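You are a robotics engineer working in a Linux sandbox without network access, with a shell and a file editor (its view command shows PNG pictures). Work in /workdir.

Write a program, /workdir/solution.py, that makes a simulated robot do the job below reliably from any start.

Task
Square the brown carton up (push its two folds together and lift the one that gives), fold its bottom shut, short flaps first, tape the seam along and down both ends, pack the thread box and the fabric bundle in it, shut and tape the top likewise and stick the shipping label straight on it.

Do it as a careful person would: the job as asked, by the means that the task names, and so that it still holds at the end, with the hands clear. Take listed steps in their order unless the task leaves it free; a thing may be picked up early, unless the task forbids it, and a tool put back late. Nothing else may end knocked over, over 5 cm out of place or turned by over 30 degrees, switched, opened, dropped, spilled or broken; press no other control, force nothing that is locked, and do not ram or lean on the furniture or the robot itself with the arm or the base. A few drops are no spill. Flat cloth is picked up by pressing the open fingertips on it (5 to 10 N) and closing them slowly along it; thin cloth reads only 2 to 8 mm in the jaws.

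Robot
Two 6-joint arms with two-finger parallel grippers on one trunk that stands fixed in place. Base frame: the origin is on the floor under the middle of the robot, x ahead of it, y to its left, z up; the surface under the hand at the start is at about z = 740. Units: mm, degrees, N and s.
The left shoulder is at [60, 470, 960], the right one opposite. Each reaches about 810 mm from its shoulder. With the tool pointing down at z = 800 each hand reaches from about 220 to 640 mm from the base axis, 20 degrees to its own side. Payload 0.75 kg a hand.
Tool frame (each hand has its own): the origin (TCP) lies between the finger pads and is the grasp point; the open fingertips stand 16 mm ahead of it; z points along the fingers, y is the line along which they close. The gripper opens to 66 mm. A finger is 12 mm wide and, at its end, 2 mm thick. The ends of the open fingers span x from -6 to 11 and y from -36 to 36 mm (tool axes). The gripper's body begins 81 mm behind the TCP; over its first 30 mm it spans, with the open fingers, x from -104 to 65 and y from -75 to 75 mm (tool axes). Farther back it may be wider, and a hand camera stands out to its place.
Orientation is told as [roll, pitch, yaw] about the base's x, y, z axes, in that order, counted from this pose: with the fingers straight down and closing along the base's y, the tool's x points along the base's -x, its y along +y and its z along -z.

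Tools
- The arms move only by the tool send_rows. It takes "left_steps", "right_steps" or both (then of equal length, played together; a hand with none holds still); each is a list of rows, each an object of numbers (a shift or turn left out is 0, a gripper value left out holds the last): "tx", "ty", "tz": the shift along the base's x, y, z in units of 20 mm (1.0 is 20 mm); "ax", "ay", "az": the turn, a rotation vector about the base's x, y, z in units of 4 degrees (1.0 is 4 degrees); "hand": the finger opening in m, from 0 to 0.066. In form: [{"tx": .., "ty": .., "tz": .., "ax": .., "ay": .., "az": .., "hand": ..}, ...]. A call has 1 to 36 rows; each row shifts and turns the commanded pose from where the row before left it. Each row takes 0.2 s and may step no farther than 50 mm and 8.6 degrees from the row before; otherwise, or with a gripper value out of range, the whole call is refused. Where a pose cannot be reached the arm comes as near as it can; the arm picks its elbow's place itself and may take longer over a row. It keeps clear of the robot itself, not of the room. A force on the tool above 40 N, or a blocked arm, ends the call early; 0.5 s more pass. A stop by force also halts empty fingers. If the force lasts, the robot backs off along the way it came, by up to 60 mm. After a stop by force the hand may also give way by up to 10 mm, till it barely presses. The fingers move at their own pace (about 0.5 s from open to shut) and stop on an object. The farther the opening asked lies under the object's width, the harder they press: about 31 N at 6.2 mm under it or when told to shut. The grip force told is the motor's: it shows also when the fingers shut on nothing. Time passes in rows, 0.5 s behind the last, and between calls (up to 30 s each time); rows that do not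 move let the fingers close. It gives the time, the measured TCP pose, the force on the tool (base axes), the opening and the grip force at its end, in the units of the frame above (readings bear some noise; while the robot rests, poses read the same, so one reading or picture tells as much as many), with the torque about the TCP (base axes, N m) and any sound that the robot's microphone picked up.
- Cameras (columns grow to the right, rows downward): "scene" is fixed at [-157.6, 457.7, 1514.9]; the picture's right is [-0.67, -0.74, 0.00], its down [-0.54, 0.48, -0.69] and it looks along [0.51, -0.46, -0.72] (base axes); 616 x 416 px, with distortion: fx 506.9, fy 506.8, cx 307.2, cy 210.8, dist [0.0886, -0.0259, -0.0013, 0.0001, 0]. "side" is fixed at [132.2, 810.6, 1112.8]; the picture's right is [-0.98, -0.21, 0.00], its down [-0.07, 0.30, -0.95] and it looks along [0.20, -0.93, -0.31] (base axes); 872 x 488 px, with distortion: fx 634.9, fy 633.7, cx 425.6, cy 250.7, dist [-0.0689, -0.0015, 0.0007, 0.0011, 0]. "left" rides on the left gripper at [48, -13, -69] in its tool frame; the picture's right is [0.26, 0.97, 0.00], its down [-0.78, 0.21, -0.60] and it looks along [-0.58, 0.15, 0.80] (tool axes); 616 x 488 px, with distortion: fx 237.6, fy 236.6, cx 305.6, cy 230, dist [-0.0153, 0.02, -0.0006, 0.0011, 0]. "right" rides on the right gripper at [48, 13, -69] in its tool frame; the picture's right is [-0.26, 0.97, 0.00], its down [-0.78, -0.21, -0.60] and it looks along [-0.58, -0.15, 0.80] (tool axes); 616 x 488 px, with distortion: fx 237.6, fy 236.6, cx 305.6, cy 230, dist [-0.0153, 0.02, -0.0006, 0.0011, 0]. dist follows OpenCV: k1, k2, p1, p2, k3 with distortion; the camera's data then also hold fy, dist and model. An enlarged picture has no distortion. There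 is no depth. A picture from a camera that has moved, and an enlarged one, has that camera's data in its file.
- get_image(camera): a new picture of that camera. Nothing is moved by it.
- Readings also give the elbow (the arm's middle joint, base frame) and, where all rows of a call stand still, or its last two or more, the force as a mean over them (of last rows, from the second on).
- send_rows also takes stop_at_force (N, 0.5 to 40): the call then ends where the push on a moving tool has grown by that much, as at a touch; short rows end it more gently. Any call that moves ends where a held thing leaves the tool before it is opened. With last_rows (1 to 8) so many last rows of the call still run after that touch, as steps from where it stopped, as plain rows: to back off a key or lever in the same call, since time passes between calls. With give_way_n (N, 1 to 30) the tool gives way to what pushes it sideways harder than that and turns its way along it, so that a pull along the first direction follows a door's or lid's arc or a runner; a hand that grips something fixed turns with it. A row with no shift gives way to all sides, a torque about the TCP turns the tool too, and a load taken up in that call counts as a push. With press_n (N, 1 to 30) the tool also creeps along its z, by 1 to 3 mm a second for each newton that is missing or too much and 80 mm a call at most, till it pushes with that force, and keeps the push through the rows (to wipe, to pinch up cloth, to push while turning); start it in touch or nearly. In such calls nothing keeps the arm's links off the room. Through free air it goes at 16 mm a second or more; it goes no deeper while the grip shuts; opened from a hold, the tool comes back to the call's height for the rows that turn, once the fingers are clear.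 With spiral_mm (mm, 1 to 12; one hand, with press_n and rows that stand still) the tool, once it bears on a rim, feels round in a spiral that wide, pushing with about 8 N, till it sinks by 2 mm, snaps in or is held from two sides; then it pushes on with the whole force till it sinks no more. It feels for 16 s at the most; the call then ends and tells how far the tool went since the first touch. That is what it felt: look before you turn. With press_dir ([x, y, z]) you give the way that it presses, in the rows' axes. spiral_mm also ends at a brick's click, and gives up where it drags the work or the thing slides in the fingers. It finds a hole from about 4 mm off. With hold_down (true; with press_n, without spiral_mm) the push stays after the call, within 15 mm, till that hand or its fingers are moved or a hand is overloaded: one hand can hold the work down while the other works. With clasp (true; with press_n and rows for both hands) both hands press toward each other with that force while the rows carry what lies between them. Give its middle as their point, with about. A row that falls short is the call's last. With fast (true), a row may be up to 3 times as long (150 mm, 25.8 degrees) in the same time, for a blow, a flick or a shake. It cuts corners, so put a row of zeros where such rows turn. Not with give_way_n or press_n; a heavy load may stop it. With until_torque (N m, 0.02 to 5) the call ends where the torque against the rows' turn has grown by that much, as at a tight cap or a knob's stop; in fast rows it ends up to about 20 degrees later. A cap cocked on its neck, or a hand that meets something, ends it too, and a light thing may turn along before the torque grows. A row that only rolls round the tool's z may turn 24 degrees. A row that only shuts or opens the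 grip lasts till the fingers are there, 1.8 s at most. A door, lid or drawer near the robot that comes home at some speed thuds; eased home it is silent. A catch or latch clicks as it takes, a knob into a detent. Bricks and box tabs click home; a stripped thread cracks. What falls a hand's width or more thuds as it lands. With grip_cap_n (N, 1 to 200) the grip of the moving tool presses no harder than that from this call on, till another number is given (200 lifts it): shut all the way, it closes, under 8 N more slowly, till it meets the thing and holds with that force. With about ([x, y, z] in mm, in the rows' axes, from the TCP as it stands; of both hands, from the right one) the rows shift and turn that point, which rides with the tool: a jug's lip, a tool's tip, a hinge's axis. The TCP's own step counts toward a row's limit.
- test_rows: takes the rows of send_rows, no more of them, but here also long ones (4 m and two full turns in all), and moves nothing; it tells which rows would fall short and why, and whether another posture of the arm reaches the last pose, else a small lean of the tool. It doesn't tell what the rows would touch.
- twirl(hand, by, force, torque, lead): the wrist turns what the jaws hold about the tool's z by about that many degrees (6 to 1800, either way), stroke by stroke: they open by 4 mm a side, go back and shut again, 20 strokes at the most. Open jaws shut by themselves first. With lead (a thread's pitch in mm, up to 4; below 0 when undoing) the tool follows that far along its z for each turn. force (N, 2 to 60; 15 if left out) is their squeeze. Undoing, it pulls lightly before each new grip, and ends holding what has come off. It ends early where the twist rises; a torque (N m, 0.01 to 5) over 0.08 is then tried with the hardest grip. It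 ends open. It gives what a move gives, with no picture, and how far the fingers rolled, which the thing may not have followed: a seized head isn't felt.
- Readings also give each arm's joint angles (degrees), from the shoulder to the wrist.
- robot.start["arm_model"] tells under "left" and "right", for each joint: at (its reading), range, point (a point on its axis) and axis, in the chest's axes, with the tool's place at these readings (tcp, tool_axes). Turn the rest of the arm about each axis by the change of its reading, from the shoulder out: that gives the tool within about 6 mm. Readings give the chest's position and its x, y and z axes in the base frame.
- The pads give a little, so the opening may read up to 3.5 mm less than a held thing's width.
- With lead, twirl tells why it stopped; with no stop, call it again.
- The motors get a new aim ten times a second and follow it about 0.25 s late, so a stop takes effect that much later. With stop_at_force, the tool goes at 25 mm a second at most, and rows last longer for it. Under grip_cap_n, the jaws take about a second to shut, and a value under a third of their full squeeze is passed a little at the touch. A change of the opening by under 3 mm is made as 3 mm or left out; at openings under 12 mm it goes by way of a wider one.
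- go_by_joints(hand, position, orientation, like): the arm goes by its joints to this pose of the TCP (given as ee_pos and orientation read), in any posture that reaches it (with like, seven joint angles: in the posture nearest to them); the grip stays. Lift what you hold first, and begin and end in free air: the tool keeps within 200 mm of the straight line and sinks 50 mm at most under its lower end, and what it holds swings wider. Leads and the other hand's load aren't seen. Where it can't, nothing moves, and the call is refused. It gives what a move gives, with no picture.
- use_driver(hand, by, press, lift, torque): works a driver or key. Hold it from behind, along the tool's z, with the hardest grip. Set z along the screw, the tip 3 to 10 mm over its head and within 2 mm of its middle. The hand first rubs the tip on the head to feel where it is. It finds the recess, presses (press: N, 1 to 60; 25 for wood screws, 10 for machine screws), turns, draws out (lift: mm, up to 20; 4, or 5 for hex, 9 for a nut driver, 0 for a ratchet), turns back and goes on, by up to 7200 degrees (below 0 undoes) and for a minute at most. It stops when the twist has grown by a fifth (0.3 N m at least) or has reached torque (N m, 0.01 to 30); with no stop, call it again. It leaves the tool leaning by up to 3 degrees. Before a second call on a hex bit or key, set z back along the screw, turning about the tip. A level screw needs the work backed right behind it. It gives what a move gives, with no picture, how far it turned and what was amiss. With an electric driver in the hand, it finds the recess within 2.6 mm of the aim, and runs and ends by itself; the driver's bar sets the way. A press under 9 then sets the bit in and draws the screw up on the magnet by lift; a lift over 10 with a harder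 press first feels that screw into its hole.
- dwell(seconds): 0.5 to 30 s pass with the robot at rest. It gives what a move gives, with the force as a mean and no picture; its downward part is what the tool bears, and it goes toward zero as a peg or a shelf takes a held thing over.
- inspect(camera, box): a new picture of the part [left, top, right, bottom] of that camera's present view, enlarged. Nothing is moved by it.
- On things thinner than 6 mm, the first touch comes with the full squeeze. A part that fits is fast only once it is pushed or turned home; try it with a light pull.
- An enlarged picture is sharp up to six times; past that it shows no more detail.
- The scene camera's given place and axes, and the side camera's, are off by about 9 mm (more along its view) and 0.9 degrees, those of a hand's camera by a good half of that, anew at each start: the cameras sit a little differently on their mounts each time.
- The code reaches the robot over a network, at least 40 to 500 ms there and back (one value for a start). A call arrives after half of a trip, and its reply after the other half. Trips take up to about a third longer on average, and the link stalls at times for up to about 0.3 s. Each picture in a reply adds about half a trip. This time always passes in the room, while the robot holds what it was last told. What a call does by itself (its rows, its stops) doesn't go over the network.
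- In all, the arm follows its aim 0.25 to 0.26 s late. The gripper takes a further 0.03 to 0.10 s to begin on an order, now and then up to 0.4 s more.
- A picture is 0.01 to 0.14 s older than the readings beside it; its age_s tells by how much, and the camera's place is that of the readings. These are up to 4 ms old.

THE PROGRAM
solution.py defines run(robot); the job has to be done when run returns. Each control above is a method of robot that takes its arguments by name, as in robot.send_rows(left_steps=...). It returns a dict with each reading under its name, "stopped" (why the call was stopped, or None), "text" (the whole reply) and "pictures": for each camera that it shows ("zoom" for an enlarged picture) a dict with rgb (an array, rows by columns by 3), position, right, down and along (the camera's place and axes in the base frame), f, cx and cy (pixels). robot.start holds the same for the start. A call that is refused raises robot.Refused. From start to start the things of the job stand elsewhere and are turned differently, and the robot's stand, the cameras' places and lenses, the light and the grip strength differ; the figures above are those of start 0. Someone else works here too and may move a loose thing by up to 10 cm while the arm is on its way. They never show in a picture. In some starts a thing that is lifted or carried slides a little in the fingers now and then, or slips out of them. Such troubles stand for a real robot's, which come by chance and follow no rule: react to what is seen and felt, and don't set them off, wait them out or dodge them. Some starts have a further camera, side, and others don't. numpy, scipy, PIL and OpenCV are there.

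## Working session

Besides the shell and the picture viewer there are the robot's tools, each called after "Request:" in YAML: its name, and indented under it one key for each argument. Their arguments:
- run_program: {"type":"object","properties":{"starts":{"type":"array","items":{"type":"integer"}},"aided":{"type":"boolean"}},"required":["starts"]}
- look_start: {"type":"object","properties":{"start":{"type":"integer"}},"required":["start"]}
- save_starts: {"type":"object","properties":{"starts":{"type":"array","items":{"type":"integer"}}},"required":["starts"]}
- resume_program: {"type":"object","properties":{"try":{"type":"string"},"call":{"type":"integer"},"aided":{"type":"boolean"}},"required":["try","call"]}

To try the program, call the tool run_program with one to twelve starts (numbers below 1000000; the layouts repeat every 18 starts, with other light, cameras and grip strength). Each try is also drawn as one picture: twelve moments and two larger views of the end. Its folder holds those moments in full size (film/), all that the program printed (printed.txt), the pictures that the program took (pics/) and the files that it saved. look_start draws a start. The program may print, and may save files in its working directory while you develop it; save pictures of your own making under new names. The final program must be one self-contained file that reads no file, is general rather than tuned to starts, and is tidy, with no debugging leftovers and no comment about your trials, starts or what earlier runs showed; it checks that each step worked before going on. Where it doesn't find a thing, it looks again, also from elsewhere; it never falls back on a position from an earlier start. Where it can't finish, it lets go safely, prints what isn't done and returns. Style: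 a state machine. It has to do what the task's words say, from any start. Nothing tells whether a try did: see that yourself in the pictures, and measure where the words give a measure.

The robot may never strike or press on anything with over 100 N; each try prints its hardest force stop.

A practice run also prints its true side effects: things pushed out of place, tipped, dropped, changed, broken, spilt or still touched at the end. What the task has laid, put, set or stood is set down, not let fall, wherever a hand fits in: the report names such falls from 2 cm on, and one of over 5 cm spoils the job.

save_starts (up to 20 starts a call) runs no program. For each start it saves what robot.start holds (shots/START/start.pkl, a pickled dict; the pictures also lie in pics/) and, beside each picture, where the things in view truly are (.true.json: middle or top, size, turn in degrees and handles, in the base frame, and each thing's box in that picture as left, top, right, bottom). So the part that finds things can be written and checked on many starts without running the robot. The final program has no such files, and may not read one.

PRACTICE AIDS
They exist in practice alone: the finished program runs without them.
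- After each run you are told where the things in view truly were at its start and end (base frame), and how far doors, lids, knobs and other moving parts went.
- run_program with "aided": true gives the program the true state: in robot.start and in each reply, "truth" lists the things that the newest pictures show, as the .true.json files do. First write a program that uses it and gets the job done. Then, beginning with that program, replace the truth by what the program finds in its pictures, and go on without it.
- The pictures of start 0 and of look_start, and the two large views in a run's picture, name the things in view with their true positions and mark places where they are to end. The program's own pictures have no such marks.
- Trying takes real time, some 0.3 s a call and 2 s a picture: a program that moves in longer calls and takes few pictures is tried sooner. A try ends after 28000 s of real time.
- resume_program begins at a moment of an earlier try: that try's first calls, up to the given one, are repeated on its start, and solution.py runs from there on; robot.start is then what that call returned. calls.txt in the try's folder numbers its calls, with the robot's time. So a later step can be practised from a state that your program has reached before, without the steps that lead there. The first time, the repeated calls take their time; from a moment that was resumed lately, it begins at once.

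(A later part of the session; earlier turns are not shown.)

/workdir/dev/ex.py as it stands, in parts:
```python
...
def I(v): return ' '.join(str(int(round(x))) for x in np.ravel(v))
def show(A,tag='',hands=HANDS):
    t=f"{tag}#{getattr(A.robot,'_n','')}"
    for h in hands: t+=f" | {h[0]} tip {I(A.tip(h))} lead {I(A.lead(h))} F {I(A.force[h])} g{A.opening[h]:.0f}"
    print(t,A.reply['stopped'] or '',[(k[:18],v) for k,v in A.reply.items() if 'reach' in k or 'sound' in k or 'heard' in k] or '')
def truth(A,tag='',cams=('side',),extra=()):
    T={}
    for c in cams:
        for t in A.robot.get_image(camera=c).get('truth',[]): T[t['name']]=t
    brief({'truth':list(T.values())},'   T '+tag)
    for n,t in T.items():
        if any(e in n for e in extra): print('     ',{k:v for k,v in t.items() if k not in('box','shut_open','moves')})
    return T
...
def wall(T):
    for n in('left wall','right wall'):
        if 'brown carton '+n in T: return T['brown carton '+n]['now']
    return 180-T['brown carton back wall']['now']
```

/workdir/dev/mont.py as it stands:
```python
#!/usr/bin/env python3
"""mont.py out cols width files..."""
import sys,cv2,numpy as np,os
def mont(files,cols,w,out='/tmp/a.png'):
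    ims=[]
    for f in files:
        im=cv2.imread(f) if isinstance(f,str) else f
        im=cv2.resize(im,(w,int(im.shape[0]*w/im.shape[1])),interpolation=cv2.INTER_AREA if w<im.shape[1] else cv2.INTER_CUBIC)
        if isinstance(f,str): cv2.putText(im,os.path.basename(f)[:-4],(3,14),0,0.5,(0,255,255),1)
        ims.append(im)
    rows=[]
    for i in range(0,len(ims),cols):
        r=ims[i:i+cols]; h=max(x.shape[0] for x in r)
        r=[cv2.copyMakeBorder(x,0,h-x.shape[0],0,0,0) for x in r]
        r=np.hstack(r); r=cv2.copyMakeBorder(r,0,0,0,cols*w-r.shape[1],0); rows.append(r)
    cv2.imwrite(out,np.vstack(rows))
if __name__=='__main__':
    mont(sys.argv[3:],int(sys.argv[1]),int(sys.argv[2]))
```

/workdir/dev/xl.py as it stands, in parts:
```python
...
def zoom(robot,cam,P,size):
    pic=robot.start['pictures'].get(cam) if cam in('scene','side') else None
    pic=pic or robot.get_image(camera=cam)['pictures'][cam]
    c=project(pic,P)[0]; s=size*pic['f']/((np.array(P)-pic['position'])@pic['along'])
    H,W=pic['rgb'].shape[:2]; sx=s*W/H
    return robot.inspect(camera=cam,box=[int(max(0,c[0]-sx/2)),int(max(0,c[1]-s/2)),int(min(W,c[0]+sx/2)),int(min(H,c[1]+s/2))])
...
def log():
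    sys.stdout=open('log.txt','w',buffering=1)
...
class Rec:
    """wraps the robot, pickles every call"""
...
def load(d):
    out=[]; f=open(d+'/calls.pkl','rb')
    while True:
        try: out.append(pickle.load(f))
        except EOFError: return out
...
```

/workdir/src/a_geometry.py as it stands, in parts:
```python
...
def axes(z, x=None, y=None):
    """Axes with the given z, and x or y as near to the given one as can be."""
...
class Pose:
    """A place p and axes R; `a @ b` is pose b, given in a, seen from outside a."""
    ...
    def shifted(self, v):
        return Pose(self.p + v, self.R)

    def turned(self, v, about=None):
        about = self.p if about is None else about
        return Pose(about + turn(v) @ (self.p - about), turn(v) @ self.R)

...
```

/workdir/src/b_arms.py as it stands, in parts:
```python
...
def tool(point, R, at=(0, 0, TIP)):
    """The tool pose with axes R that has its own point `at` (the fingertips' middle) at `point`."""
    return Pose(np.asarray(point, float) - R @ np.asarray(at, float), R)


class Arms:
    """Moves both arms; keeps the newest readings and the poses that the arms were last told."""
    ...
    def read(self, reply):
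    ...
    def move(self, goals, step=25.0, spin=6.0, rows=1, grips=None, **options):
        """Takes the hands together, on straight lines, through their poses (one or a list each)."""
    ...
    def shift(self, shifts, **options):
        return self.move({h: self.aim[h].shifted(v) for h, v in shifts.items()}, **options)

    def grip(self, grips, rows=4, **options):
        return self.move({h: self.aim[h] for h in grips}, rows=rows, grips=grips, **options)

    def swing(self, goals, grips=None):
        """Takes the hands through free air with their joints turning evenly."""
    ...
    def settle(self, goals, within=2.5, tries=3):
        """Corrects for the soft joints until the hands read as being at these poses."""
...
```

View /workdir/start0/pics/000_scene.png

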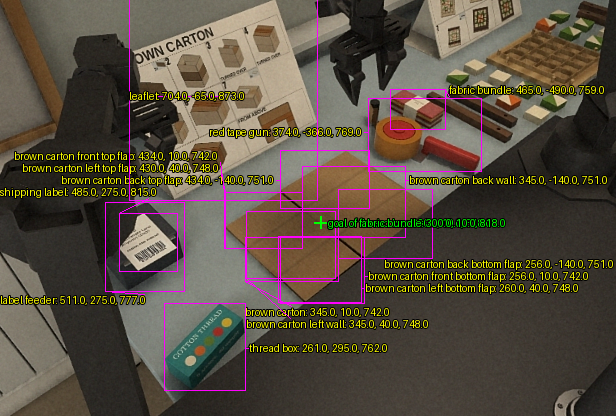

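```bash
cd /workdir; cat runs/021_start0/log.txt; ls runs/021_start0 runs/021_start0/film runs/021_start0/pics; cat runs/021_start0/calls.txt | head -60; python3 - <<'E'
import json
T=json.load(open('shots/0/pics/'+[f for f in __import__('os').listdir('shots/0/pics') if 'scene.true' in f][0]))
for t in (T if isinstance(T,list) else T.get('things',T)): print(t)
E
```

```text
   T  C[345.0, 10.0, 742.0] yaw-90.0 tilt0 bwK=178 bbfK=0 btfK=0 ltf=0 fbf=0 lw=2 ftf=0 lbf=0
in#6 | l tip 346 117 740 lead -1 -8 -6 F -7 14 7 g56 | r tip 342 -262 741 lead 3 8 -6 F -8 -11 6 g56  
snap#10 | l tip 347 119 739 lead -2 -10 -6 F -5 16 13 g56 | r tip 339 -257 762 lead 5 2 15 F -2 -28 -7 g56  
   T  C[345.0, 6.0, 742.0] yaw-91.0 tilt0 lw=10 bwK=170 lbf=0 ltf=0 rbf=-0 btfK=0 bbfK=0 fbf=0 ftf=0
[-5.5 -9.4  9.3]
65#12 | l tip 347 119 740 lead -3 -10 -6 F -2 11 10 g56 | r tip 344 -152 887 lead -5 -20 -7 F -8 -12 -1 g56  
   T  C[347.0, 3.0, 745.0] yaw-90.0 tilt1 lw=75 rw=75 lbf=0 ltf=0 bwK=105 rbf=-0 bbfK=0 btfK=0 fbf=0 ftf=0
   T rest C[345.0, 4.0, 742.0] yaw-91.0 tilt0 lw=25 lbf=0 ltf=0 bwK=155 rbf=-0 fbf=0 ftf=0 bbfK=0 btfK=0
72#19 | l tip 346 114 740 lead -1 -5 -6 F -2 6 8 g56 | r tip 348 -94 902 lead -2 -23 -7 F -10 -9 0 g66  
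   T  C[344.0, 0.0, 742.0] yaw-91.0 tilt0 lw=19 lbf=0 ltf=0 bwK=161 fbf=0 ftf=0 btfK=0 bbfK=0 rbf=-0
clamp#21 | l tip 346 114 740 lead -1 -5 -6 F -2 6 8 g56 | r tip 351 -82 861 lead -5 -26 -11 F 4 2 5 g66  
   T  C[344.0, 0.0, 742.0] yaw-91.0 tilt0 lw=19 bwK=161 lbf=0 ltf=0 btfK=0 bbfK=0 fbf=0 ftf=0 rbf=-0
   T left gone C[344.0, 0.0, 742.0] yaw-91.0 tilt0 bwK=161 btfK=0 bbfK=0 lw=19 rbf=-0 ftf=0 ltf=0 fbf=0 lbf=0
to 100#26 | l tip 343 200 869 lead 1 -1 5 F 8 -6 -5 g56 | r tip 348 -34 865 lead -2 -22 -6 F -10 -12 -1 g66  
   T  C[344.0, 0.0, 742.0] yaw-91.0 tilt0 bwK=161 lw=19 ltf=0 btfK=0 lbf=0 bbfK=0 ftf=0 fbf=0 rbf=-0
   T rest C[344.0, 0.0, 742.0] yaw-91.0 tilt0 bwK=161 btfK=0 bbfK=0 lw=19 lbf=0 ltf=0 rbf=-0 fbf=0 ftf=0
72#39 | l tip 344 111 740 lead 0 -4 -6 F -4 6 5 g56 | r tip 348 -97 901 lead -3 -24 -5 F -10 -8 -1 g66  
   T  C[346.0, -3.0, 742.0] yaw-92.0 tilt0 lw=14 lbf=0 ltf=0 bwK=166 fbf=0 ftf=0 btfK=0 bbfK=0 rbf=-0
clamp#41 | l tip 344 111 740 lead 0 -3 -6 F -3 6 6 g56 | r tip 350 -85 861 lead -5 -27 -11 F 4 1 4 g66  
   T  C[346.0, -3.0, 742.0] yaw-92.0 tilt0 lw=14 bwK=166 lbf=0 ltf=0 btfK=0 bbfK=0 fbf=0 ftf=0 rbf=-0
   T left gone C[346.0, -3.0, 742.0] yaw-92.0 tilt0 bwK=166 btfK=0 bbfK=0 lw=14 rbf=-0 ftf=0 ltf=0 fbf=0 lbf=0
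to 115#46 | l tip 343 198 869 lead 1 0 5 F 7 -5 -5 g56 | r tip 348 -3 855 lead -3 -24 -4 F -10 -13 0 g66  
   T  C[346.0, -3.0, 742.0] yaw-92.0 tilt0 lw=14 ltf=0 lbf=0 ftf=0 fbf=0 bwK=166 btfK=0 bbfK=0 rbf=-0
   T rest C[346.0, -3.0, 742.0] yaw-92.0 tilt0 bwK=166 btfK=0 bbfK=0 lw=14 lbf=0 rbf=-0 ltf=0 fbf=0 ftf=0
72#59 | l tip 346 106 740 lead -1 -3 -6 F -3 5 8 g56 | r tip 350 -100 900 lead -3 -24 -5 F -10 -8 -1 g66  
   T  C[346.0, -7.0, 742.0] yaw-92.0 tilt0 lw=10 lbf=0 ltf=0 fbf=0 bwK=170 ftf=0 btfK=0 bbfK=0 rbf=-0
clamp#61 | l tip 345 106 740 lead -1 -3 -6 F -3 6 8 g56 | r tip 353 -88 860 lead -6 -28 -11 F 3 0 5 g66  
   T  C[346.0, -7.0, 742.0] yaw-92.0 tilt0 lw=10 lbf=0 bwK=170 ltf=0 btfK=0 fbf=0 ftf=0 bbfK=0 rbf=-0
   T left gone C[346.0, -7.0, 742.0] yaw-92.0 tilt0 bwK=170 btfK=0 bbfK=0 lw=10 ftf=0 rbf=-0 ltf=0 fbf=0 lbf=0
to 130#66 | l tip 342 194 869 lead 2 0 5 F 7 -6 -4 g56 | r tip 349 25 836 lead -2 -24 -4 F -12 -15 0 g66  
   T  C[346.0, -7.0, 742.0] yaw-92.0 tilt0 lw=10 ltf=0 lbf=0 ftf=0 fbf=0 bwK=170 btfK=0 bbfK=0 rbf=-0
   T rest C[346.0, -7.0, 742.0] yaw-92.0 tilt0 bwK=170 btfK=0 bbfK=0 lw=10 rbf=-0 lbf=0 ftf=0 ltf=0 fbf=0
72#79 | l tip 346 102 740 lead 0 -2 -5 F -4 6 6 g56 | r tip 349 -103 899 lead -2 -25 -3 F -10 -7 -2 g66  
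   T  C[345.0, -11.0, 742.0] yaw-92.0 tilt0 lw=6 lbf=0 ltf=0 fbf=0 ftf=0 bwK=174 btfK=0 bbfK=0 rbf=-0
clamp#81 | l tip 346 102 740 lead -1 -2 -5 F -5 6 6 g56 | r tip 353 -92 860 lead -6 -28 -10 F 3 2 4 g66  
   T  C[345.0, -11.0, 742.0] yaw-92.0 tilt0 lw=6 lbf=0 ltf=0 bwK=174 fbf=0 btfK=0 ftf=0 bbfK=0 rbf=-0
   T left gone C[345.0, -11.0, 742.0] yaw-92.0 tilt0 bwK=174 btfK=0 bbfK=0 lw=6 ftf=0 rbf=-0 ltf=0 fbf=0 lbf=0
to 145#86 | l tip 343 190 869 lead 2 0 6 F 6 -5 -5 g56 | r tip 349 34 812 lead -2 -23 -2 F -10 -16 1 g66  
   T  C[345.0, -11.0, 742.0] yaw-92.0 tilt0 lw=6 ltf=0 lbf=0 ftf=0 fbf=0 bwK=174 btfK=0 bbfK=0 rbf=-0
   T rest C[345.0, -11.0, 742.0] yaw-92.0 tilt0 bwK=174 btfK=0 bbfK=0 lw=6 ftf=0 ltf=0 fbf=0 lbf=0
runs/021_start0:
calls.pkl
calls.txt
film
film.png
log.txt
pics
printed.txt
solution.py

runs/021_start0/film:
00_0s.png
01_12s.png
02_23s.png
03_35s.png
04_46s.png
05_58s.png
06_66s.png
07_76s.png
08_88s.png
09_99s.png
10_112s.png
11_123s.png

runs/021_start0/pics:
000_left.json
000_left.png
000_right.json
000_right.png
000_scene.json
000_scene.png
000_side.json
000_side.png
001_side.json
001_side.png
014_side.json
014_side.png
016_side.json
016_side.png
020_side.json
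020_side.png
025_side.json
025_side.png
028_side.json
028_side.png
031_side.json
031_side.png
033_side.json
033_side.png
034_zoom.json
034_zoom.png
038_side.json
038_side.png
050_side.json
050_side.png
052_side.json
052_side.png
055_side.json
055_side.png
058_side.json
058_side.png
059_zoom.json
059_zoom.png
062_side.json
062_side.png
074_side.json
074_side.png
076_side.json
076_side.png
080_side.json
080_side.png
082_side.json
082_side.png
083_zoom.json
083_zoom.png
087_side.json
087_side.png
098_side.json
098_side.png
101_side.json
101_side.png
104_side.json
104_side.png
107_side.json
107_side.png
108_zoom.json
108_zoom.png
111_side.json
111_side.png
1 0.1 s get_image
2 3.6 s send_rows
3 5.6 s send_rows
4 6.6 s send_rows
5 8.0 s send_rows
6 9.8 s send_rows
7 11.6 s send_rows
8 13.6 s send_rows
9 15.6 s send_rows
10 17.6 s send_rows
11 17.6 s get_image
12 20.5 s send_rows
13 20.6 s get_image
14 23.4 s send_rows
15 24.6 s send_rows
16 24.7 s get_image
17 28.2 s send_rows
18 29.6 s send_rows
19 33.4 s send_rows
20 33.5 s get_image
21 35.3 s send_rows
22 35.4 s get_image
23 36.5 s send_rows
24 38.3 s send_rows
25 38.4 s get_image
26 40.2 s send_rows
27 40.3 s get_image
28 40.5 s inspect
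29 42.5 s send_rows
30 44.3 s send_rows
31 44.4 s get_image
32 45.6 s send_rows
33 47.6 s send_rows
34 48.7 s send_rows
35 50.1 s send_rows
36 51.3 s send_rows
37 52.8 s send_rows
38 54.1 s send_rows
39 57.9 s send_rows
40 58.0 s get_image
41 59.9 s send_rows
42 59.9 s get_image
43 61.0 s send_rows
44 62.8 s send_rows
45 62.9 s get_image
46 65.5 s send_rows
47 65.6 s get_image
48 65.8 s inspect
49 67.8 s send_rows
50 69.6 s send_rows
51 69.7 s get_image
52 70.9 s send_rows
53 72.9 s send_rows
54 73.9 s send_rows
55 75.3 s send_rows
56 76.5 s send_rows
57 78.1 s send_rows
58 79.5 s send_rows
59 83.3 s send_rows
60 83.6 s get_image
{'name': 'brown carton', 'centre': [345.0, 10.0, 742.0], 'size': [210.0, 101.0, 4.0], 'yaw': -90.0, 'tilt': 0, 'foot_top_z': [740.0, 743.0], 'box': [245, 237, 338, 281]}
{'name': 'thread box', 'centre': [261.0, 295.0, 762.0], 'size': [125.0, 52.0, 44.0], 'yaw': -78.0, 'tilt': 0, 'foot_top_z': [740.0, 784.0], 'box': [164, 303, 245, 390]}
{'name': 'brown carton inside', 'top': [300.0, 10.0, 818.0], 'size': [198.0, 138.0], 'yaw': -90.0}
{'name': 'fabric bundle', 'centre': [465.0, -490.0, 759.0], 'size': [130.0, 54.0, 38.0], 'yaw': 2.0, 'tilt': 0, 'foot_top_z': [740.0, 778.0], 'box': [390, 89, 445, 129]}
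{'name': 'shipping label', 'centre': [485.0, 275.0, 815.0], 'size': [76.0, 114.0, 0.0], 'yaw': -90.0, 'tilt': 0, 'foot_top_z': [814.0, 816.0], 'box': [119, 213, 177, 271]}
{'name': 'label feeder', 'centre': [511.0, 275.0, 777.0], 'size': [120.0, 118.0, 75.0], 'yaw': -90.0, 'tilt': 0, 'foot_top_z': [740.0, 815.0], 'box': [105, 202, 184, 291]}
{'name': 'brown carton back wall', 'centre': [345.0, -140.0, 751.0], 'moves': 'turns', 'axis': [-1.0, 0.0, 0.0], 'pivot': [345.0, -245.0, 749.0], 'now': 178.0, 'shut_open': [90.0, 0.0], 'box': [302, 166, 405, 237]}
{'name': 'brown carton back bottom flap', 'centre': [256.0, -140.0, 751.0], 'handles': [[226.0, -174.0, 751.0]], 'moves': 'turns', 'axis': [0.0, -1.0, 0.0], 'pivot': [294.0, -140.0, 751.0], 'now': 0.0, 'shut_open': [90.0, 0.0], 'box': [338, 189, 432, 258]}
{'name': 'brown carton back top flap', 'centre': [434.0, -140.0, 751.0], 'handles': [[464.0, -140.0, 751.0]], 'moves': 'turns', 'axis': [0.0, 1.0, 0.0], 'pivot': [396.0, -140.0, 751.0], 'now': 0.0, 'shut_open': [90.0, 0.0], 'box': [280, 150, 369, 208]}
{'name': 'brown carton left top flap', 'centre': [430.0, 40.0, 748.0], 'handles': [[460.0, 40.0, 748.0]], 'moves': 'turns', 'axis': [0.0, 1.0, -0.03], 'pivot': [392.0, 40.0, 748.0], 'now': 0.0, 'shut_open': [90.0, 0.0], 'box': [225, 192, 302, 248]}
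{'name': 'brown carton front bottom flap', 'centre': [256.0, 10.0, 742.0], 'handles': [[226.0, 44.0, 742.0]], 'moves': 'turns', 'axis': [0.0, 1.0, 0.0], 'pivot': [294.0, 10.0, 742.0], 'now': 0.0, 'shut_open': [90.0, 0.0], 'box': [280, 237, 364, 303]}
{'name': 'brown carton left wall', 'centre': [345.0, 40.0, 748.0], 'moves': 'turns', 'axis': [-1.0, 0.0, 0.0], 'pivot': [345.0, -35.0, 749.0], 'now': 2.0, 'shut_open': [90.0, 0.0], 'box': [246, 211, 335, 278]}
{'name': 'brown carton front top flap', 'centre': [434.0, 10.0, 742.0], 'handles': [[464.0, 10.0, 742.0]], 'moves': 'turns', 'axis': [0.0, -1.0, 0.0], 'pivot': [396.0, 10.0, 742.0], 'now': 0.0, 'shut_open': [90.0, 0.0], 'box': [224, 192, 302, 248]}
{'name': 'brown carton left bottom flap', 'centre': [260.0, 40.0, 748.0], 'handles': [[230.0, 16.0, 749.0]], 'moves': 'turns', 'axis': [0.0, -1.0, 0.03], 'pivot': [298.0, 40.0, 748.0], 'now': 0.0, 'shut_open': [90.0, 0.0], 'box': [278, 236, 361, 302]}
{'name': 'red tape gun', 'centre': [374.0, -366.0, 769.0], 'size': [307.0, 125.0, 58.0], 'yaw': 10.0, 'tilt': 0, 'foot_top_z': [740.0, 798.0], 'handles': [[285.0, -399.0, 769.0]], 'box': [368, 98, 481, 171]}
{'name': 'leaflet', 'centre': [704.0, -65.0, 873.0], 'size': [420.0, 193.0, 265.0], 'yaw': -90.0, 'tilt': 0, 'foot_top_z': [740.0, 1005.0], 'box': [129, -2, 317, 200]}
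```

```bash
cd /workdir; cat > solution.py <<'E'
exec(open('/workdir/dev/ex.py').read())
def lean(h,t,x): return axes((0,-SIDE[h]*sin(t),-cos(t)),x=x)
def down(A,g,grips):
    A.swing({h:p.shifted((0,0,50)) for h,p in g.items()},grips=grips)
    g={h:p.shifted((0,0,-45)) for h,p in g.items()}; A.move(g,step=14); A.settle(g)
    A.shift({h:(0,0,-17+g[h].p[2]-A.at[h].p[2]) for h in g},step=5)
def run(robot):
    log(); robot=Rec(robot); A=Arms(robot)
    T=truth(A); LOW=(2.5,-33,TIP)
    c=T['brown carton']['centre']; X=c[0]; yL=c[1]+107; yR=c[1]-257
    down(A,{'left':tool((X,yL+18,800),lean('left',18,-EY)),'right':tool((X,yR-18,800),lean('right',3,EY))},{'left':56,'right':56})
    A.shift({'left':(0,-26,4),'right':(0,12,5)},step=5); show(A,'in')
    A.shift({'right':(0,0,0)},rows=6,press_n=14,press_dir=[0,1,0],hold_down=True)
    for f,dz in[(14,30),(18,0),(18,12)]: A.shift({'right':(0,0,dz)},rows=7,press_n=f,press_dir=[0,1,0],hold_down=True)
    show(A,'snap'); T=truth(A); A.aim['right']=A.aim['right'].shifted((0,22,0))
    yB=T['brown carton']['centre'][1]-105
    def R(t): return vec(X,yB-150*cos(t),743.5+150*sin(t))
    t0=wall(T)
    if t0<6: return
    off=vec(0,-6,6)
    A.move({'right':[Pose(R(t)+off+(0,0,8),A.aim['right'].R) for t in np.arange(t0+15,71,5)]},step=14); show(A,'70'); T=truth(A)
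    A.move({'right':[Pose(R(t)+off+(0,-12,0),A.aim['right'].R) for t in np.arange(60,14,-5)]},step=20); A.shift({'right':(0,-10,60)}); show(A); T=truth(A,'rest')
    A.aim['right'].p[:2]=A.at['right'].p[:2]
    for tmax in(110,125,140):
        c=T['brown carton']['centre']; X=c[0]; yL=c[1]+107; yB=c[1]-105; t0=wall(T)
        if t0>85 or t0<12: break
        if tmax>110:
            down(A,{'left':tool((X,yL+14,800),lean('left',20,-EY))},{'left':56}); A.shift({'left':(0,-14,4)},step=5)
        def vee(t,tau,s):
            Rt=lean('right',tau,-EX); corner=R(t)+3.5*vec(0,-sin(t),-cos(t))
            return tool(corner+s*(Rt[:,2] if t<90-tau else vec(0,cos(t),-sin(t))),Rt,LOW)
        p=vee(t0,28,12); A.swing({'right':p.shifted((0,-22,50))},grips={'right':66}); A.move({'right':p.shifted((0,-18,-5))},step=15); show(A,'under')
        A.move({'right':[vee(t,28,12).shifted((0,0,6)) for t in np.linspace(t0,72,8)]},step=14); show(A,'72'); T=truth(A)
        if wall(T)<55: zoom(robot,'scene',(X,-40,830),400); return
        A.move({'right':vee(73,28,34).shifted((0,0,-20))},step=8); show(A,'clamp'); truth(A)
        A.shift({'left':(0,30,30)}); A.shift({'left':(0,60,110)}); truth(A,'left gone')
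        ts=np.arange(78,tmax+1,4.); tau=np.interp(ts,[78,130],[28,16])
        A.move({'right':[vee(t,a,68*sin(a)/sin(t)+2).shifted((0,0,-18)) for t,a in zip(ts,tau)]},step=12); show(A,f'to {tmax}'); truth(A)
        zoom(robot,'scene',(X,-40,830),400)
        A.shift({'right':(0,-40,50)},step=10); A.shift({'right':(0,-90,50)},step=20); T=truth(A,'rest')
E
```

```text
(no output)
```

Request:
run_program:
  starts: [0]
  aided: true

```text
start 0: the program ran to its end; ended at 34 s after 21 calls; force stops 0; side effects: mo carton right is still touched; mo carton left is still touched; picture: runs/023_start0/film.png
truly, at the start (base frame, mm): brown carton middle [345.0, 10.0, 742.0], turned -90.0 degrees; thread box middle [261.0, 295.0, 762.0], turned -78.0 degrees; brown carton inside top [300.0, 10.0, 818.0], turned -90.0 degrees; fabric bundle middle [465.0, -490.0, 759.0], turned 2.0 degrees; shipping label middle [485.0, 275.0, 815.0], turned -90.0 degrees; label feeder middle [511.0, 275.0, 777.0], turned -90.0 degrees; brown carton back wall middle [345.0, -140.0, 751.0], turned to 178.0 degrees (shut 90.0, open 0.0); brown carton back bottom flap middle [256.0, -140.0, 751.0], turned to 0.0 degrees (shut 90.0, open 0.0); brown carton back top flap middle [434.0, -140.0, 751.0], turned to 0.0 degrees (shut 90.0, open 0.0); brown carton left top flap middle [430.0, 40.0, 748.0], turned to 0.0 degrees (shut 90.0, open 0.0); brown carton front bottom flap middle [256.0, 10.0, 742.0], turned to 0.0 degrees (shut 90.0, open 0.0); brown carton left wall middle [345.0, 40.0, 748.0], turned to 2.0 degrees (shut 90.0, open 0.0); brown carton front top flap middle [434.0, 10.0, 742.0], turned to 0.0 degrees (shut 90.0, open 0.0); brown carton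 left bottom flap middle [260.0, 40.0, 748.0], turned to 0.0 degrees (shut 90.0, open 0.0); red tape gun middle [374.0, -366.0, 769.0], turned 10.0 degrees; leaflet middle [704.0, -65.0, 873.0], turned -90.0 degrees
truly, at the end (base frame, mm): brown carton middle [343.0, 1.0, 767.0], turned -91.0 degrees; thread box middle [261.0, 295.0, 762.0], turned -78.0 degrees; brown carton inside top [298.0, 20.0, 841.0], turned -91.0 degrees; fabric bundle middle [465.0, -490.0, 759.0], turned 2.0 degrees; shipping label middle [485.0, 275.0, 815.0], turned -90.0 degrees; brown carton right wall middle [340.0, -138.0, 860.0], turned to 47.9 degrees (shut 90.0, open 0.0); brown carton back wall middle [341.0, -69.0, 903.0], turned to 132.1 degrees (shut 90.0, open 0.0); brown carton left wall middle [344.0, 69.0, 811.0], turned to 47.9 degrees (shut 90.0, open 0.0); brown carton right top flap middle [425.0, -139.0, 861.0], turned to 0.0 degrees (shut 90.0, open 0.0); brown carton back top flap middle [429.0, -71.0, 904.0], turned to 0.0 degrees (shut 90.0, open 0.0); brown carton right bottom flap middle [255.0, -136.0, 858.0], turned to -0.0 degrees (shut 90.0, open 0.0); brown carton left bottom flap middle [259.0, 71.0, 810.0], turned to 0.0 degrees (shut 90.0, open 0.0); brown carton left top flap middle [429.0, 68.0, 812.0], turned to 0.0 degrees (shut 90.0, open 0.0); brown carton back bottom flap middle [252.0, -68.0, 902.0], turned to 0.0 degrees (shut 90.0, open 0.0); brown carton front bottom flap middle [255.0, 2.0, 766.0], turned to 0.2 degrees (shut 90.0, open 0.0); brown carton front top flap middle [432.0, -1.0, 769.0], turned to 0.2 degrees (shut 90.0, open 0.0)
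truly, parts that move: brown carton back wall turns from 90 (shut) to 0 (open) degrees: 178 at the start, 106.7 to 178 on the way, 132.1 at the end; brown carton back bottom flap turns from 90 (shut) to 0 (open) degrees: 0 at the start, 0 to 0 on the way, 0 at the end; brown carton back top flap turns from 90 (shut) to 0 (open) degrees: 0 at the start, 0 to 0 on the way, 0 at the end; brown carton left top flap turns from 90 (shut) to 0 (open) degrees: 0 at the start, 0 to 0 on the way, 0 at the end; brown carton front bottom flap turns from 90 (shut) to 0 (open) degrees: 0 at the start, 0 to 0.2 on the way, 0.2 at the end; brown carton left wall turns from 90 (shut) to 0 (open) degrees: 2 at the start, 2 to 73.3 on the way, 47.9 at the end; brown carton front top flap turns from 90 (shut) to 0 (open) degrees: 0 at the start, 0 to 0.2 on the way, 0.2 at the end; brown carton left bottom flap turns from 90 (shut) to 0 (open) degrees: 0 at the start, 0 to 0 on the way, 0 at the end
```

```bash
cd /workdir; cat runs/023*/log.txt
```

```text
   T  C[345.0, 10.0, 742.0] yaw-90.0 tilt0 bwK=178 bbfK=0 btfK=0 ltf=0 fbf=0 lw=2 ftf=0 lbf=0
in#6 | l tip 346 117 740 lead -1 -8 -6 F -8 13 8 g56 | r tip 342 -262 741 lead 2 8 -6 F -7 -11 4 g56  
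snap#10 | l tip 347 119 739 lead -2 -10 -6 F -6 16 14 g56 | r tip 339 -257 761 lead 5 2 15 F -3 -28 -7 g56  
   T  C[345.0, 6.0, 742.0] yaw-91.0 tilt0 lw=9 bwK=171 lbf=0 ltf=0 rbf=-0 btfK=0 bbfK=0 fbf=0 ftf=0
70#12 | l tip 347 119 740 lead -2 -10 -6 F -3 13 11 g56 | r tip 344 -157 884 lead 1 0 -2 F -8 -12 -1 g56  
   T  C[347.0, 2.0, 744.0] yaw-90.0 tilt1 lw=73 rw=73 lbf=0 ltf=0 bwK=107 rbf=-0 bbfK=0 btfK=0 fbf=0 ftf=0
#15 | l tip 346 116 740 lead -1 -7 -6 F -2 9 7 g56 | r tip 337 -267 826 lead 8 -4 7 F -3 0 -7 g56  
   T rest C[345.0, 1.0, 742.0] yaw-90.0 tilt0 lw=20 lbf=0 ltf=0 bwK=160 rbf=-0 fbf=0 ftf=0 bbfK=0 btfK=0
under#18 | l tip 345 114 740 lead -1 -5 -6 F -1 7 7 g56 | r tip 356 -226 801 lead -8 -3 -9 F 3 0 5 g66  
72#19 | l tip 345 114 740 lead -1 -5 -6 F -1 7 9 g56 | r tip 353 -122 896 lead -5 1 -1 F -10 -10 -2 g66  
   T  C[343.0, 1.0, 767.0] yaw-91.0 tilt14 rw=48 bwK=132 lw=48 btfK=0 rbf=-0 lbf=0 ltf=0 bbfK=0 fbf=0 ftf=0
```

```bash
cd /workdir; ls runs/023_start0/pics; python3 dev/mont.py 2 600 runs/023_start0/pics/*zoom.png $(ls runs/023_start0/pics/*side.png | tail -1)
```

```text
000_left.json
000_left.png
000_right.json
000_right.png
000_scene.json
000_scene.png
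000_side.json
000_side.png
001_side.json
001_side.png
014_side.json
014_side.png
016_side.json
016_side.png
020_side.json
020_side.png
025_side.json
025_side.png
026_zoom.json
026_zoom.png
```

View /tmp/a.png

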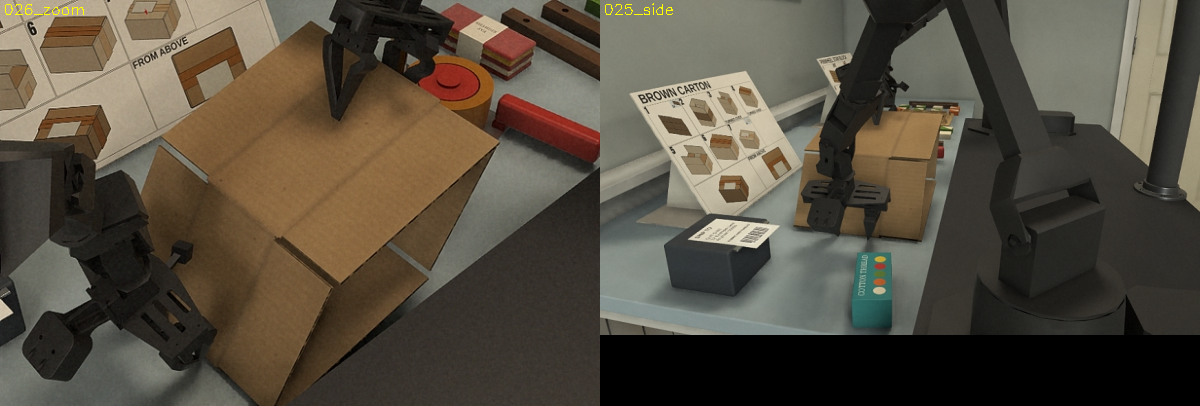

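```bash
cd /workdir; cat > solution.py <<'E'
exec(open('/workdir/dev/ex.py').read())
def lean(h,t,x): return axes((0,-SIDE[h]*sin(t),-cos(t)),x=x)
def run(robot):
    log(); robot=Rec(robot); A=Arms(robot)
    T=truth(A); X=345.; yB=T['brown carton']['centre'][1]-105
    def W(t,r,out=0): return vec(X,yB-r*cos(t)-(3.5+out)*sin(t),743.5+r*sin(t)-(3.5+out)*cos(t))
    A.move({'left':A.aim['left'].turned((-18,0,0),A.aim['left']((6,0,TIP)))},spin=3); show(A,'left 36'); truth(A)
    NOSE=(8,0,TIP)
    def at(t,r,tau): return tool(W(t,r),lean('right',tau,EY),NOSE)
    print(I(A.at['right'].p),I(at(73,145,3).p))
    for t,r,tau in[(80,132,8),(90,120,14)]:
        A.move({'right':at(t,r,tau)},step=6,spin=2); show(A,f'{t}'); truth(A)
    A.shift({'left':(0,30,25)},step=10); A.shift({'left':(0,70,130)}); truth(A,'left gone')
    for t,r,tau in[(100,112,18),(112,104,22),(125,98,22),(138,94,22)]:
        A.move({'right':at(t,r,tau)},step=6,spin=2); show(A,f'{t}',['right']); truth(A)
    zoom(robot,'scene',(X,-40,830),400)
    A.shift({'right':(0,-60,40)},step=8); A.shift({'right':(0,-90,50)},step=20); T=truth(A,'rest')
    A.grip({'right':56},rows=20); truth(A,'later')
E
```

```text
(no output)
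```

Request:
resume_program:
  try: "023_start0"
  call: 12
  aided: true

```text
start 0: the program ran to its end; ended at 45 s after 25 calls; force stops 0; side effects: none; picture: runs/024_start0/film.png
truly, at the start (base frame, mm): brown carton middle [345.0, 10.0, 742.0], turned -90.0 degrees; thread box middle [261.0, 295.0, 762.0], turned -78.0 degrees; brown carton inside top [300.0, 10.0, 818.0], turned -90.0 degrees; fabric bundle middle [465.0, -490.0, 759.0], turned 2.0 degrees; shipping label middle [485.0, 275.0, 815.0], turned -90.0 degrees; label feeder middle [511.0, 275.0, 777.0], turned -90.0 degrees; brown carton back wall middle [345.0, -140.0, 751.0], turned to 178.0 degrees (shut 90.0, open 0.0); brown carton back bottom flap middle [256.0, -140.0, 751.0], turned to 0.0 degrees (shut 90.0, open 0.0); brown carton back top flap middle [434.0, -140.0, 751.0], turned to 0.0 degrees (shut 90.0, open 0.0); brown carton left top flap middle [430.0, 40.0, 748.0], turned to 0.0 degrees (shut 90.0, open 0.0); brown carton front bottom flap middle [256.0, 10.0, 742.0], turned to 0.0 degrees (shut 90.0, open 0.0); brown carton left wall middle [345.0, 40.0, 748.0], turned to 2.0 degrees (shut 90.0, open 0.0); brown carton front top flap middle [434.0, 10.0, 742.0], turned to 0.0 degrees (shut 90.0, open 0.0); brown carton left bottom flap middle [260.0, 40.0, 748.0], turned to 0.0 degrees (shut 90.0, open 0.0); red tape gun middle [374.0, -366.0, 769.0], turned 10.0 degrees; leaflet middle [704.0, -65.0, 873.0], turned -90.0 degrees
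truly, at the end (base frame, mm): brown carton middle [337.0, 111.0, 742.0], turned -89.0 degrees; thread box middle [261.0, 295.0, 762.0], turned -78.0 degrees; brown carton inside top [293.0, 110.0, 818.0], turned -89.0 degrees; fabric bundle middle [465.0, -490.0, 759.0], turned 2.0 degrees; shipping label middle [485.0, 275.0, 815.0], turned -90.0 degrees; brown carton left wall middle [337.0, 146.0, 771.0], turned to 19.7 degrees (shut 90.0, open 0.0); brown carton left top flap middle [422.0, 147.0, 771.0], turned to 0.0 degrees (shut 90.0, open 0.0); brown carton left bottom flap middle [252.0, 145.0, 771.0], turned to 0.0 degrees (shut 90.0, open 0.0); brown carton right wall middle [340.0, -66.0, 767.0], turned to 19.7 degrees (shut 90.0, open 0.0); brown carton back wall middle [340.0, -30.0, 796.0], turned to 160.3 degrees (shut 90.0, open 0.0); brown carton right top flap middle [425.0, -64.0, 767.0], turned to 0.3 degrees (shut 90.0, open 0.0); brown carton right bottom flap middle [255.0, -67.0, 767.0], turned to -0.0 degrees (shut 90.0, open 0.0); brown carton front top flap middle [426.0, 112.0, 742.0], turned to 0.4 degrees (shut 90.0, open 0.0); brown carton front bottom flap middle [249.0, 109.0, 742.0], turned to 0.7 degrees (shut 90.0, open 0.0); brown carton back top flap middle [428.0, -29.0, 796.0], turned to 0.1 degrees (shut 90.0, open 0.0); brown carton back bottom flap middle [251.0, -32.0, 796.0], turned to 0.0 degrees (shut 90.0, open 0.0)
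truly, parts that move: brown carton back wall turns from 90 (shut) to 0 (open) degrees: 178 at the start, 91.5 to 178 on the way, 160.3 at the end; brown carton back bottom flap turns from 90 (shut) to 0 (open) degrees: 0 at the start, 0 to 0 on the way, 0 at the end; brown carton back top flap turns from 90 (shut) to 0 (open) degrees: 0 at the start, 0 to 0.1 on the way, 0.1 at the end; brown carton left top flap turns from 90 (shut) to 0 (open) degrees: 0 at the start, 0 to 0 on the way, 0 at the end; brown carton front bottom flap turns from 90 (shut) to 0 (open) degrees: 0 at the start, 0 to 0.7 on the way, 0.7 at the end; brown carton left wall turns from 90 (shut) to 0 (open) degrees: 2 at the start, 2 to 88.5 on the way, 19.7 at the end; brown carton front top flap turns from 90 (shut) to 0 (open) degrees: 0 at the start, 0 to 0.4 on the way, 0.4 at the end; brown carton left bottom flap turns from 90 (shut) to 0 (open) degrees: 0 at the start, 0 to 0 on the way, 0 at the end
```

```bash
cd /workdir; cat runs/024*/log.txt
```

```text
   T  C[347.0, 2.0, 744.0] yaw-90.0 tilt1 lw=73 rw=73 lbf=0 ltf=0 bwK=107 rbf=-0 bbfK=0 btfK=0 fbf=0 ftf=0
left 36#2 | l tip 348 110 741 lead 0 8 -3 F 0 4 9 g56 | r tip 344 -155 885 lead -1 -1 0 F -8 -10 0 g56  
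   T  C[347.0, -4.0, 745.0] yaw-90.0 tilt1 lw=78 rw=78 lbf=0 ltf=0 bwK=102 rbf=-0 bbfK=0 btfK=0 fbf=0 ftf=0
344 -156 900 345 -158 897
80#4 | l tip 348 110 741 lead 0 8 -3 F 0 4 7 g56 | r tip 347 -129 881 lead -2 -8 -10 F 3 3 13 g56  
   T  C[347.0, -4.0, 745.0] yaw-90.0 tilt2 lw=88 rw=88 lbf=0 ltf=0 rbf=-0 bwK=92 btfK=0 bbfK=0 fbf=0 ftf=0
90#6 | l tip 348 110 741 lead 0 8 -3 F -1 5 9 g56 | r tip 347 -109 866 lead -2 -5 -5 F 1 0 7 g56  
   T  C[347.0, 0.0, 779.0] yaw-91.0 tilt18 rw=74 lw=74 rbf=-0 ltf=0 lbf=0 bwK=106 ftf=0 fbf=1 btfK=0 bbfK=0
   T left gone C[338.0, 110.0, 742.0] yaw-89.0 tilt0 bwK=147 lw=33 rtf=0 btfK=0 rbf=-0 bbfK=0 ltf=0 lbf=0 ftf=0 fbf=1
100#11 | r tip 346 -90 854 lead -1 -5 -2 F 1 -1 3 g56  
   T  C[338.0, 110.0, 742.0] yaw-89.0 tilt0 bwK=147 btfK=0 rtf=0 lw=33 bbfK=0 rbf=-0 ltf=0 lbf=0 ftf=0 fbf=1
112#13 | r tip 346 -70 841 lead 0 -4 -3 F 0 -2 4 g56  
   T  C[338.0, 110.0, 742.0] yaw-89.0 tilt0 bwK=147 btfK=0 rtf=0 bbfK=0 rbf=-0 lw=33 ltf=0 lbf=0 ftf=0 fbf=1
125#15 | r tip 343 -56 822 lead 2 -1 1 F -9 -11 3 g56  
   T  C[338.0, 110.0, 742.0] yaw-89.0 tilt0 bwK=151 btfK=0 bbfK=0 rtf=0 rbf=-0 lw=29 ltf=0 lbf=0 ftf=0 fbf=1
138#17 | r tip 343 -42 805 lead 2 -1 1 F -7 -10 2 g56  
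   T  C[337.0, 111.0, 742.0] yaw-89.0 tilt0 bwK=158 btfK=0 bbfK=0 rbf=-0 lw=22 ltf=0 lbf=0 ftf=0 fbf=1
   T rest C[337.0, 111.0, 742.0] yaw-89.0 tilt0 lw=20 ltf=0 lbf=0 bwK=160 rbf=-0 ftf=0 fbf=1 btfK=0 bbfK=0
   T later C[337.0, 111.0, 742.0] yaw-89.0 tilt0 lw=20 ltf=0 lbf=0 bwK=160 rbf=-0 ftf=0 fbf=1 btfK=0 bbfK=0
```

```bash
cd /workdir
cat > solution.py <<'E'
exec(open('/workdir/dev/ex.py').read())
def lean(h,t,x): return axes((0,-SIDE[h]*sin(t),-cos(t)),x=x)
def run(robot):
    log(); robot=Rec(robot); A=Arms(robot)
    T=truth(A); X=345.; yB=T['brown carton']['centre'][1]-105; t0=wall(T)
    A.aim['left']=A.aim['left'].shifted((0,-6,-5))
    A.move({'left':A.aim['left'].turned((-18,0,0),A.aim['left']((6,0,TIP)))},spin=3); show(A,'left 36')
    tau=20; Rt=lean('right',tau,-EX); UP=(2.5,33,TIP)
    def vee(t):
        corner=vec(X,yB-150*cos(t)-3.5*sin(t),743.5+150*sin(t)+3.5)
        b=66/cos(tau) if t<90-tau else 66*cos(tau)+66*sin(tau)*cos(t)/sin(t)
        return tool(corner+(0,b,0),Rt,UP)
    p=vee(t0); A.swing({'right':p.shifted((0,-22,50))},grips={'right':66}); A.move({'right':p.shifted((0,-20,6))},step=15); show(A,'under')
    A.move({'right':[vee(t).shifted((0,0,4)) for t in np.linspace(t0,60,6)]},step=14); show(A,'60'); T=truth(A)
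    if wall(T)<45: zoom(robot,'scene',(X,-40,830),400); return
    A.move({'right':[vee(t).shifted((0,0,-b)) for t,b in[(70,3),(78,10),(85,18)]]},step=8); show(A,'85'); truth(A)
    A.shift({'left':(0,30,25)},step=10); A.shift({'left':(0,70,130)}); T=truth(A,'left gone')
    if wall(T)<60: return
    for ts in[[(95,18),(105,15),(110,12)],[(118,9),(125,6)],[(132,3),(140,0)]]:
        A.move({'right':[vee(t).shifted((0,0,-b)) for t,b in ts]},step=8); show(A,f'to {ts[-1]}',['right']); truth(A)
    zoom(robot,'scene',(X,-40,830),400)
    A.move({'right':[vee(t).shifted((0,-6,12)) for t in (130,120,110,100,90,80)]},step=12); truth(A)
    A.shift({'right':(0,-40,50)},step=20); T=truth(A,'rest')
    A.grip({'right':56},rows=20); truth(A,'later')
E
```

```text
(no output)
```

Request:
resume_program:
  try: "023_start0"
  call: 15
  aided: true

```text
start 0: the program ran to its end; ended at 56 s after 25 calls; force stops 0; side effects: none; picture: runs/025_start0/film.png
truly, at the start (base frame, mm): brown carton middle [345.0, 10.0, 742.0], turned -90.0 degrees; thread box middle [261.0, 295.0, 762.0], turned -78.0 degrees; brown carton inside top [300.0, 10.0, 818.0], turned -90.0 degrees; fabric bundle middle [465.0, -490.0, 759.0], turned 2.0 degrees; shipping label middle [485.0, 275.0, 815.0], turned -90.0 degrees; label feeder middle [511.0, 275.0, 777.0], turned -90.0 degrees; brown carton back wall middle [345.0, -140.0, 751.0], turned to 178.0 degrees (shut 90.0, open 0.0); brown carton back bottom flap middle [256.0, -140.0, 751.0], turned to 0.0 degrees (shut 90.0, open 0.0); brown carton back top flap middle [434.0, -140.0, 751.0], turned to 0.0 degrees (shut 90.0, open 0.0); brown carton left top flap middle [430.0, 40.0, 748.0], turned to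 0.0 degrees (shut 90.0, open 0.0); brown carton front bottom flap middle [256.0, 10.0, 742.0], turned to 0.0 degrees (shut 90.0, open 0.0); brown carton left wall middle [345.0, 40.0, 748.0], turned to 2.0 degrees (shut 90.0, open 0.0); brown carton front top flap middle [434.0, 10.0, 742.0], turned to 0.0 degrees (shut 90.0, open 0.0); brown carton left bottom flap middle [260.0, 40.0, 748.0], turned to 0.0 degrees (shut 90.0, open 0.0); red tape gun middle [374.0, -366.0, 769.0], turned 10.0 degrees; leaflet middle [704.0, -65.0, 873.0], turned -90.0 degrees
truly, at the end (base frame, mm): brown carton middle [346.0, -2.0, 742.0], turned -89.0 degrees; thread box middle [261.0, 295.0, 762.0], turned -78.0 degrees; brown carton inside top [301.0, -3.0, 818.0], turned -89.0 degrees; fabric bundle middle [465.0, -490.0, 759.0], turned 2.0 degrees; shipping label middle [485.0, 275.0, 815.0], turned -90.0 degrees; brown carton back wall middle [346.0, -22.0, 894.0], turned to 97.6 degrees (shut 90.0, open 0.0); brown carton right wall middle [349.0, -119.0, 818.0], turned to 82.4 degrees (shut 90.0, open 0.0); brown carton left wall middle [343.0, 95.0, 818.0], turned to 82.4 degrees (shut 90.0, open 0.0); brown carton back top flap middle [435.0, -19.0, 894.0], turned to 0.0 degrees (shut 90.0, open 0.0); brown carton right top flap middle [433.0, -116.0, 818.0], turned to 0.0 degrees (shut 90.0, open 0.0); brown carton left top flap middle [428.0, 97.0, 818.0], turned to 0.0 degrees (shut 90.0, open 0.0); brown carton left bottom flap middle [259.0, 93.0, 818.0], turned to 0.0 degrees (shut 90.0, open 0.0); brown carton back bottom flap middle [257.0, -24.0, 894.0], turned to 0.0 degrees (shut 90.0, open 0.0); brown carton right bottom flap middle [264.0, -121.0, 818.0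], turned to -0.0 degrees (shut 90.0, open 0.0); label feeder middle [511.0, 275.0, 777.0], turned -90.0 degrees; brown carton front top flap middle [435.0, 0.0, 742.0], turned to 0.2 degrees (shut 90.0, open 0.0)
truly, parts that move: brown carton back wall turns from 90 (shut) to 0 (open) degrees: 178 at the start, 45 to 178 on the way, 97.6 at the end; brown carton back bottom flap turns from 90 (shut) to 0 (open) degrees: 0 at the start, 0 to 0 on the way, 0 at the end; brown carton back top flap turns from 90 (shut) to 0 (open) degrees: 0 at the start, 0 to 0 on the way, 0 at the end; brown carton left top flap turns from 90 (shut) to 0 (open) degrees: 0 at the start, 0 to 0 on the way, 0 at the end; brown carton front bottom flap turns from 90 (shut) to 0 (open) degrees: 0 at the start, 0 to 0.2 on the way, 0.2 at the end; brown carton left wall turns from 90 (shut) to 0 (open) degrees: 2 at the start, 2 to 135 on the way, 82.4 at the end; brown carton front top flap turns from 90 (shut) to 0 (open) degrees: 0 at the start, 0 to 0.2 on the way, 0.2 at the end; brown carton left bottom flap turns from 90 (shut) to 0 (open) degrees: 0 at the start, 0 to 0 on the way, 0 at the end
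```

```bash
cd /workdir; cat runs/025*/log.txt
```

```text
   T  C[345.0, 1.0, 742.0] yaw-90.0 tilt0 lw=20 lbf=0 ltf=0 bwK=160 rbf=-0 fbf=0 ftf=0 bbfK=0 btfK=0
left 36#2 | l tip 345 107 741 lead 0 2 -8 F 0 0 6 g56 | r tip 338 -267 827 lead -1 0 -1 F -1 0 -7 g56  
under#4 | l tip 345 107 741 lead 0 2 -8 F 0 -1 7 g56 | r tip 355 -224 807 lead -8 -3 -14 F 3 1 5 g66  
60#5 | l tip 348 112 740 lead -2 -3 -7 F -2 11 16 g56 | r tip 358 -150 885 lead -11 7 -15 F -9 -16 12 g66  
   T  C[347.0, -2.0, 742.0] yaw-90.0 tilt0 lw=61 bwK=119 rw=61 ltf=0 btfK=0 lbf=0 bbfK=0 rbf=-0 ftf=0 fbf=0
85#7 | l tip 351 113 741 lead -5 -4 -7 F 1 9 11 g56 | r tip 357 -81 907 lead -10 -6 -39 F -9 -12 25 g65  
   T  C[347.0, -2.0, 742.0] yaw-90.0 tilt0 lw=90 bwK=90 ltf=0 rw=90 lbf=0 btfK=0 bbfK=0 rbf=-0 ftf=0 fbf=0
   T left gone C[347.0, -2.0, 742.0] yaw-90.0 tilt0 bwK=90 rw=90 btfK=0 bbfK=0 lw=90 rbf=-0 lbf=0 ltf=0 ftf=0 fbf=0
to (110, 12)#12 | r tip 356 -23 897 lead -9 -9 -32 F -6 -5 14 g64  
   T  C[347.0, -2.0, 742.0] yaw-90.0 tilt0 bwK=68 rw=112 btfK=0 lw=112 bbfK=0 lbf=0 rbf=-0 ltf=0 ftf=0 fbf=0
to (125, 6)#14 | r tip 353 -7 860 lead -6 1 -7 F -10 -14 1 g66  
   T  C[343.0, -23.0, 742.0] yaw-89.0 tilt0 bwK=48 btfK=0 lw=132 bbfK=0 rbf=-0 ltf=0 ftf=0 lbf=0 fbf=0
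to (140, 0)#16 | r tip 356 13 853 lead -9 1 -21 F -9 -16 14 g66  
   T  C[346.0, -7.0, 742.0] yaw-89.0 tilt0 bwK=45 lw=135 btfK=0 rbf=-0 bbfK=0 lbf=0 ltf=0 ftf=0 fbf=0
   T  C[346.0, -2.0, 742.0] yaw-89.0 tilt0 bwK=97 rw=83 rtf=0 btfK=0 rbf=-0 bbfK=0 lw=83 ltf=0 lbf=0 ftf=0 fbf=0
   T rest C[346.0, -2.0, 742.0] yaw-89.0 tilt0 bwK=98 rw=82 lw=82 btfK=0 rtf=0 ltf=0 lbf=0 bbfK=0 rbf=-0 ftf=0
   T later C[346.0, -2.0, 742.0] yaw-89.0 tilt0 bwK=98 rw=82 lw=82 btfK=0 rtf=0 ltf=0 lbf=0 bbfK=0 rbf=-0 ftf=0
```

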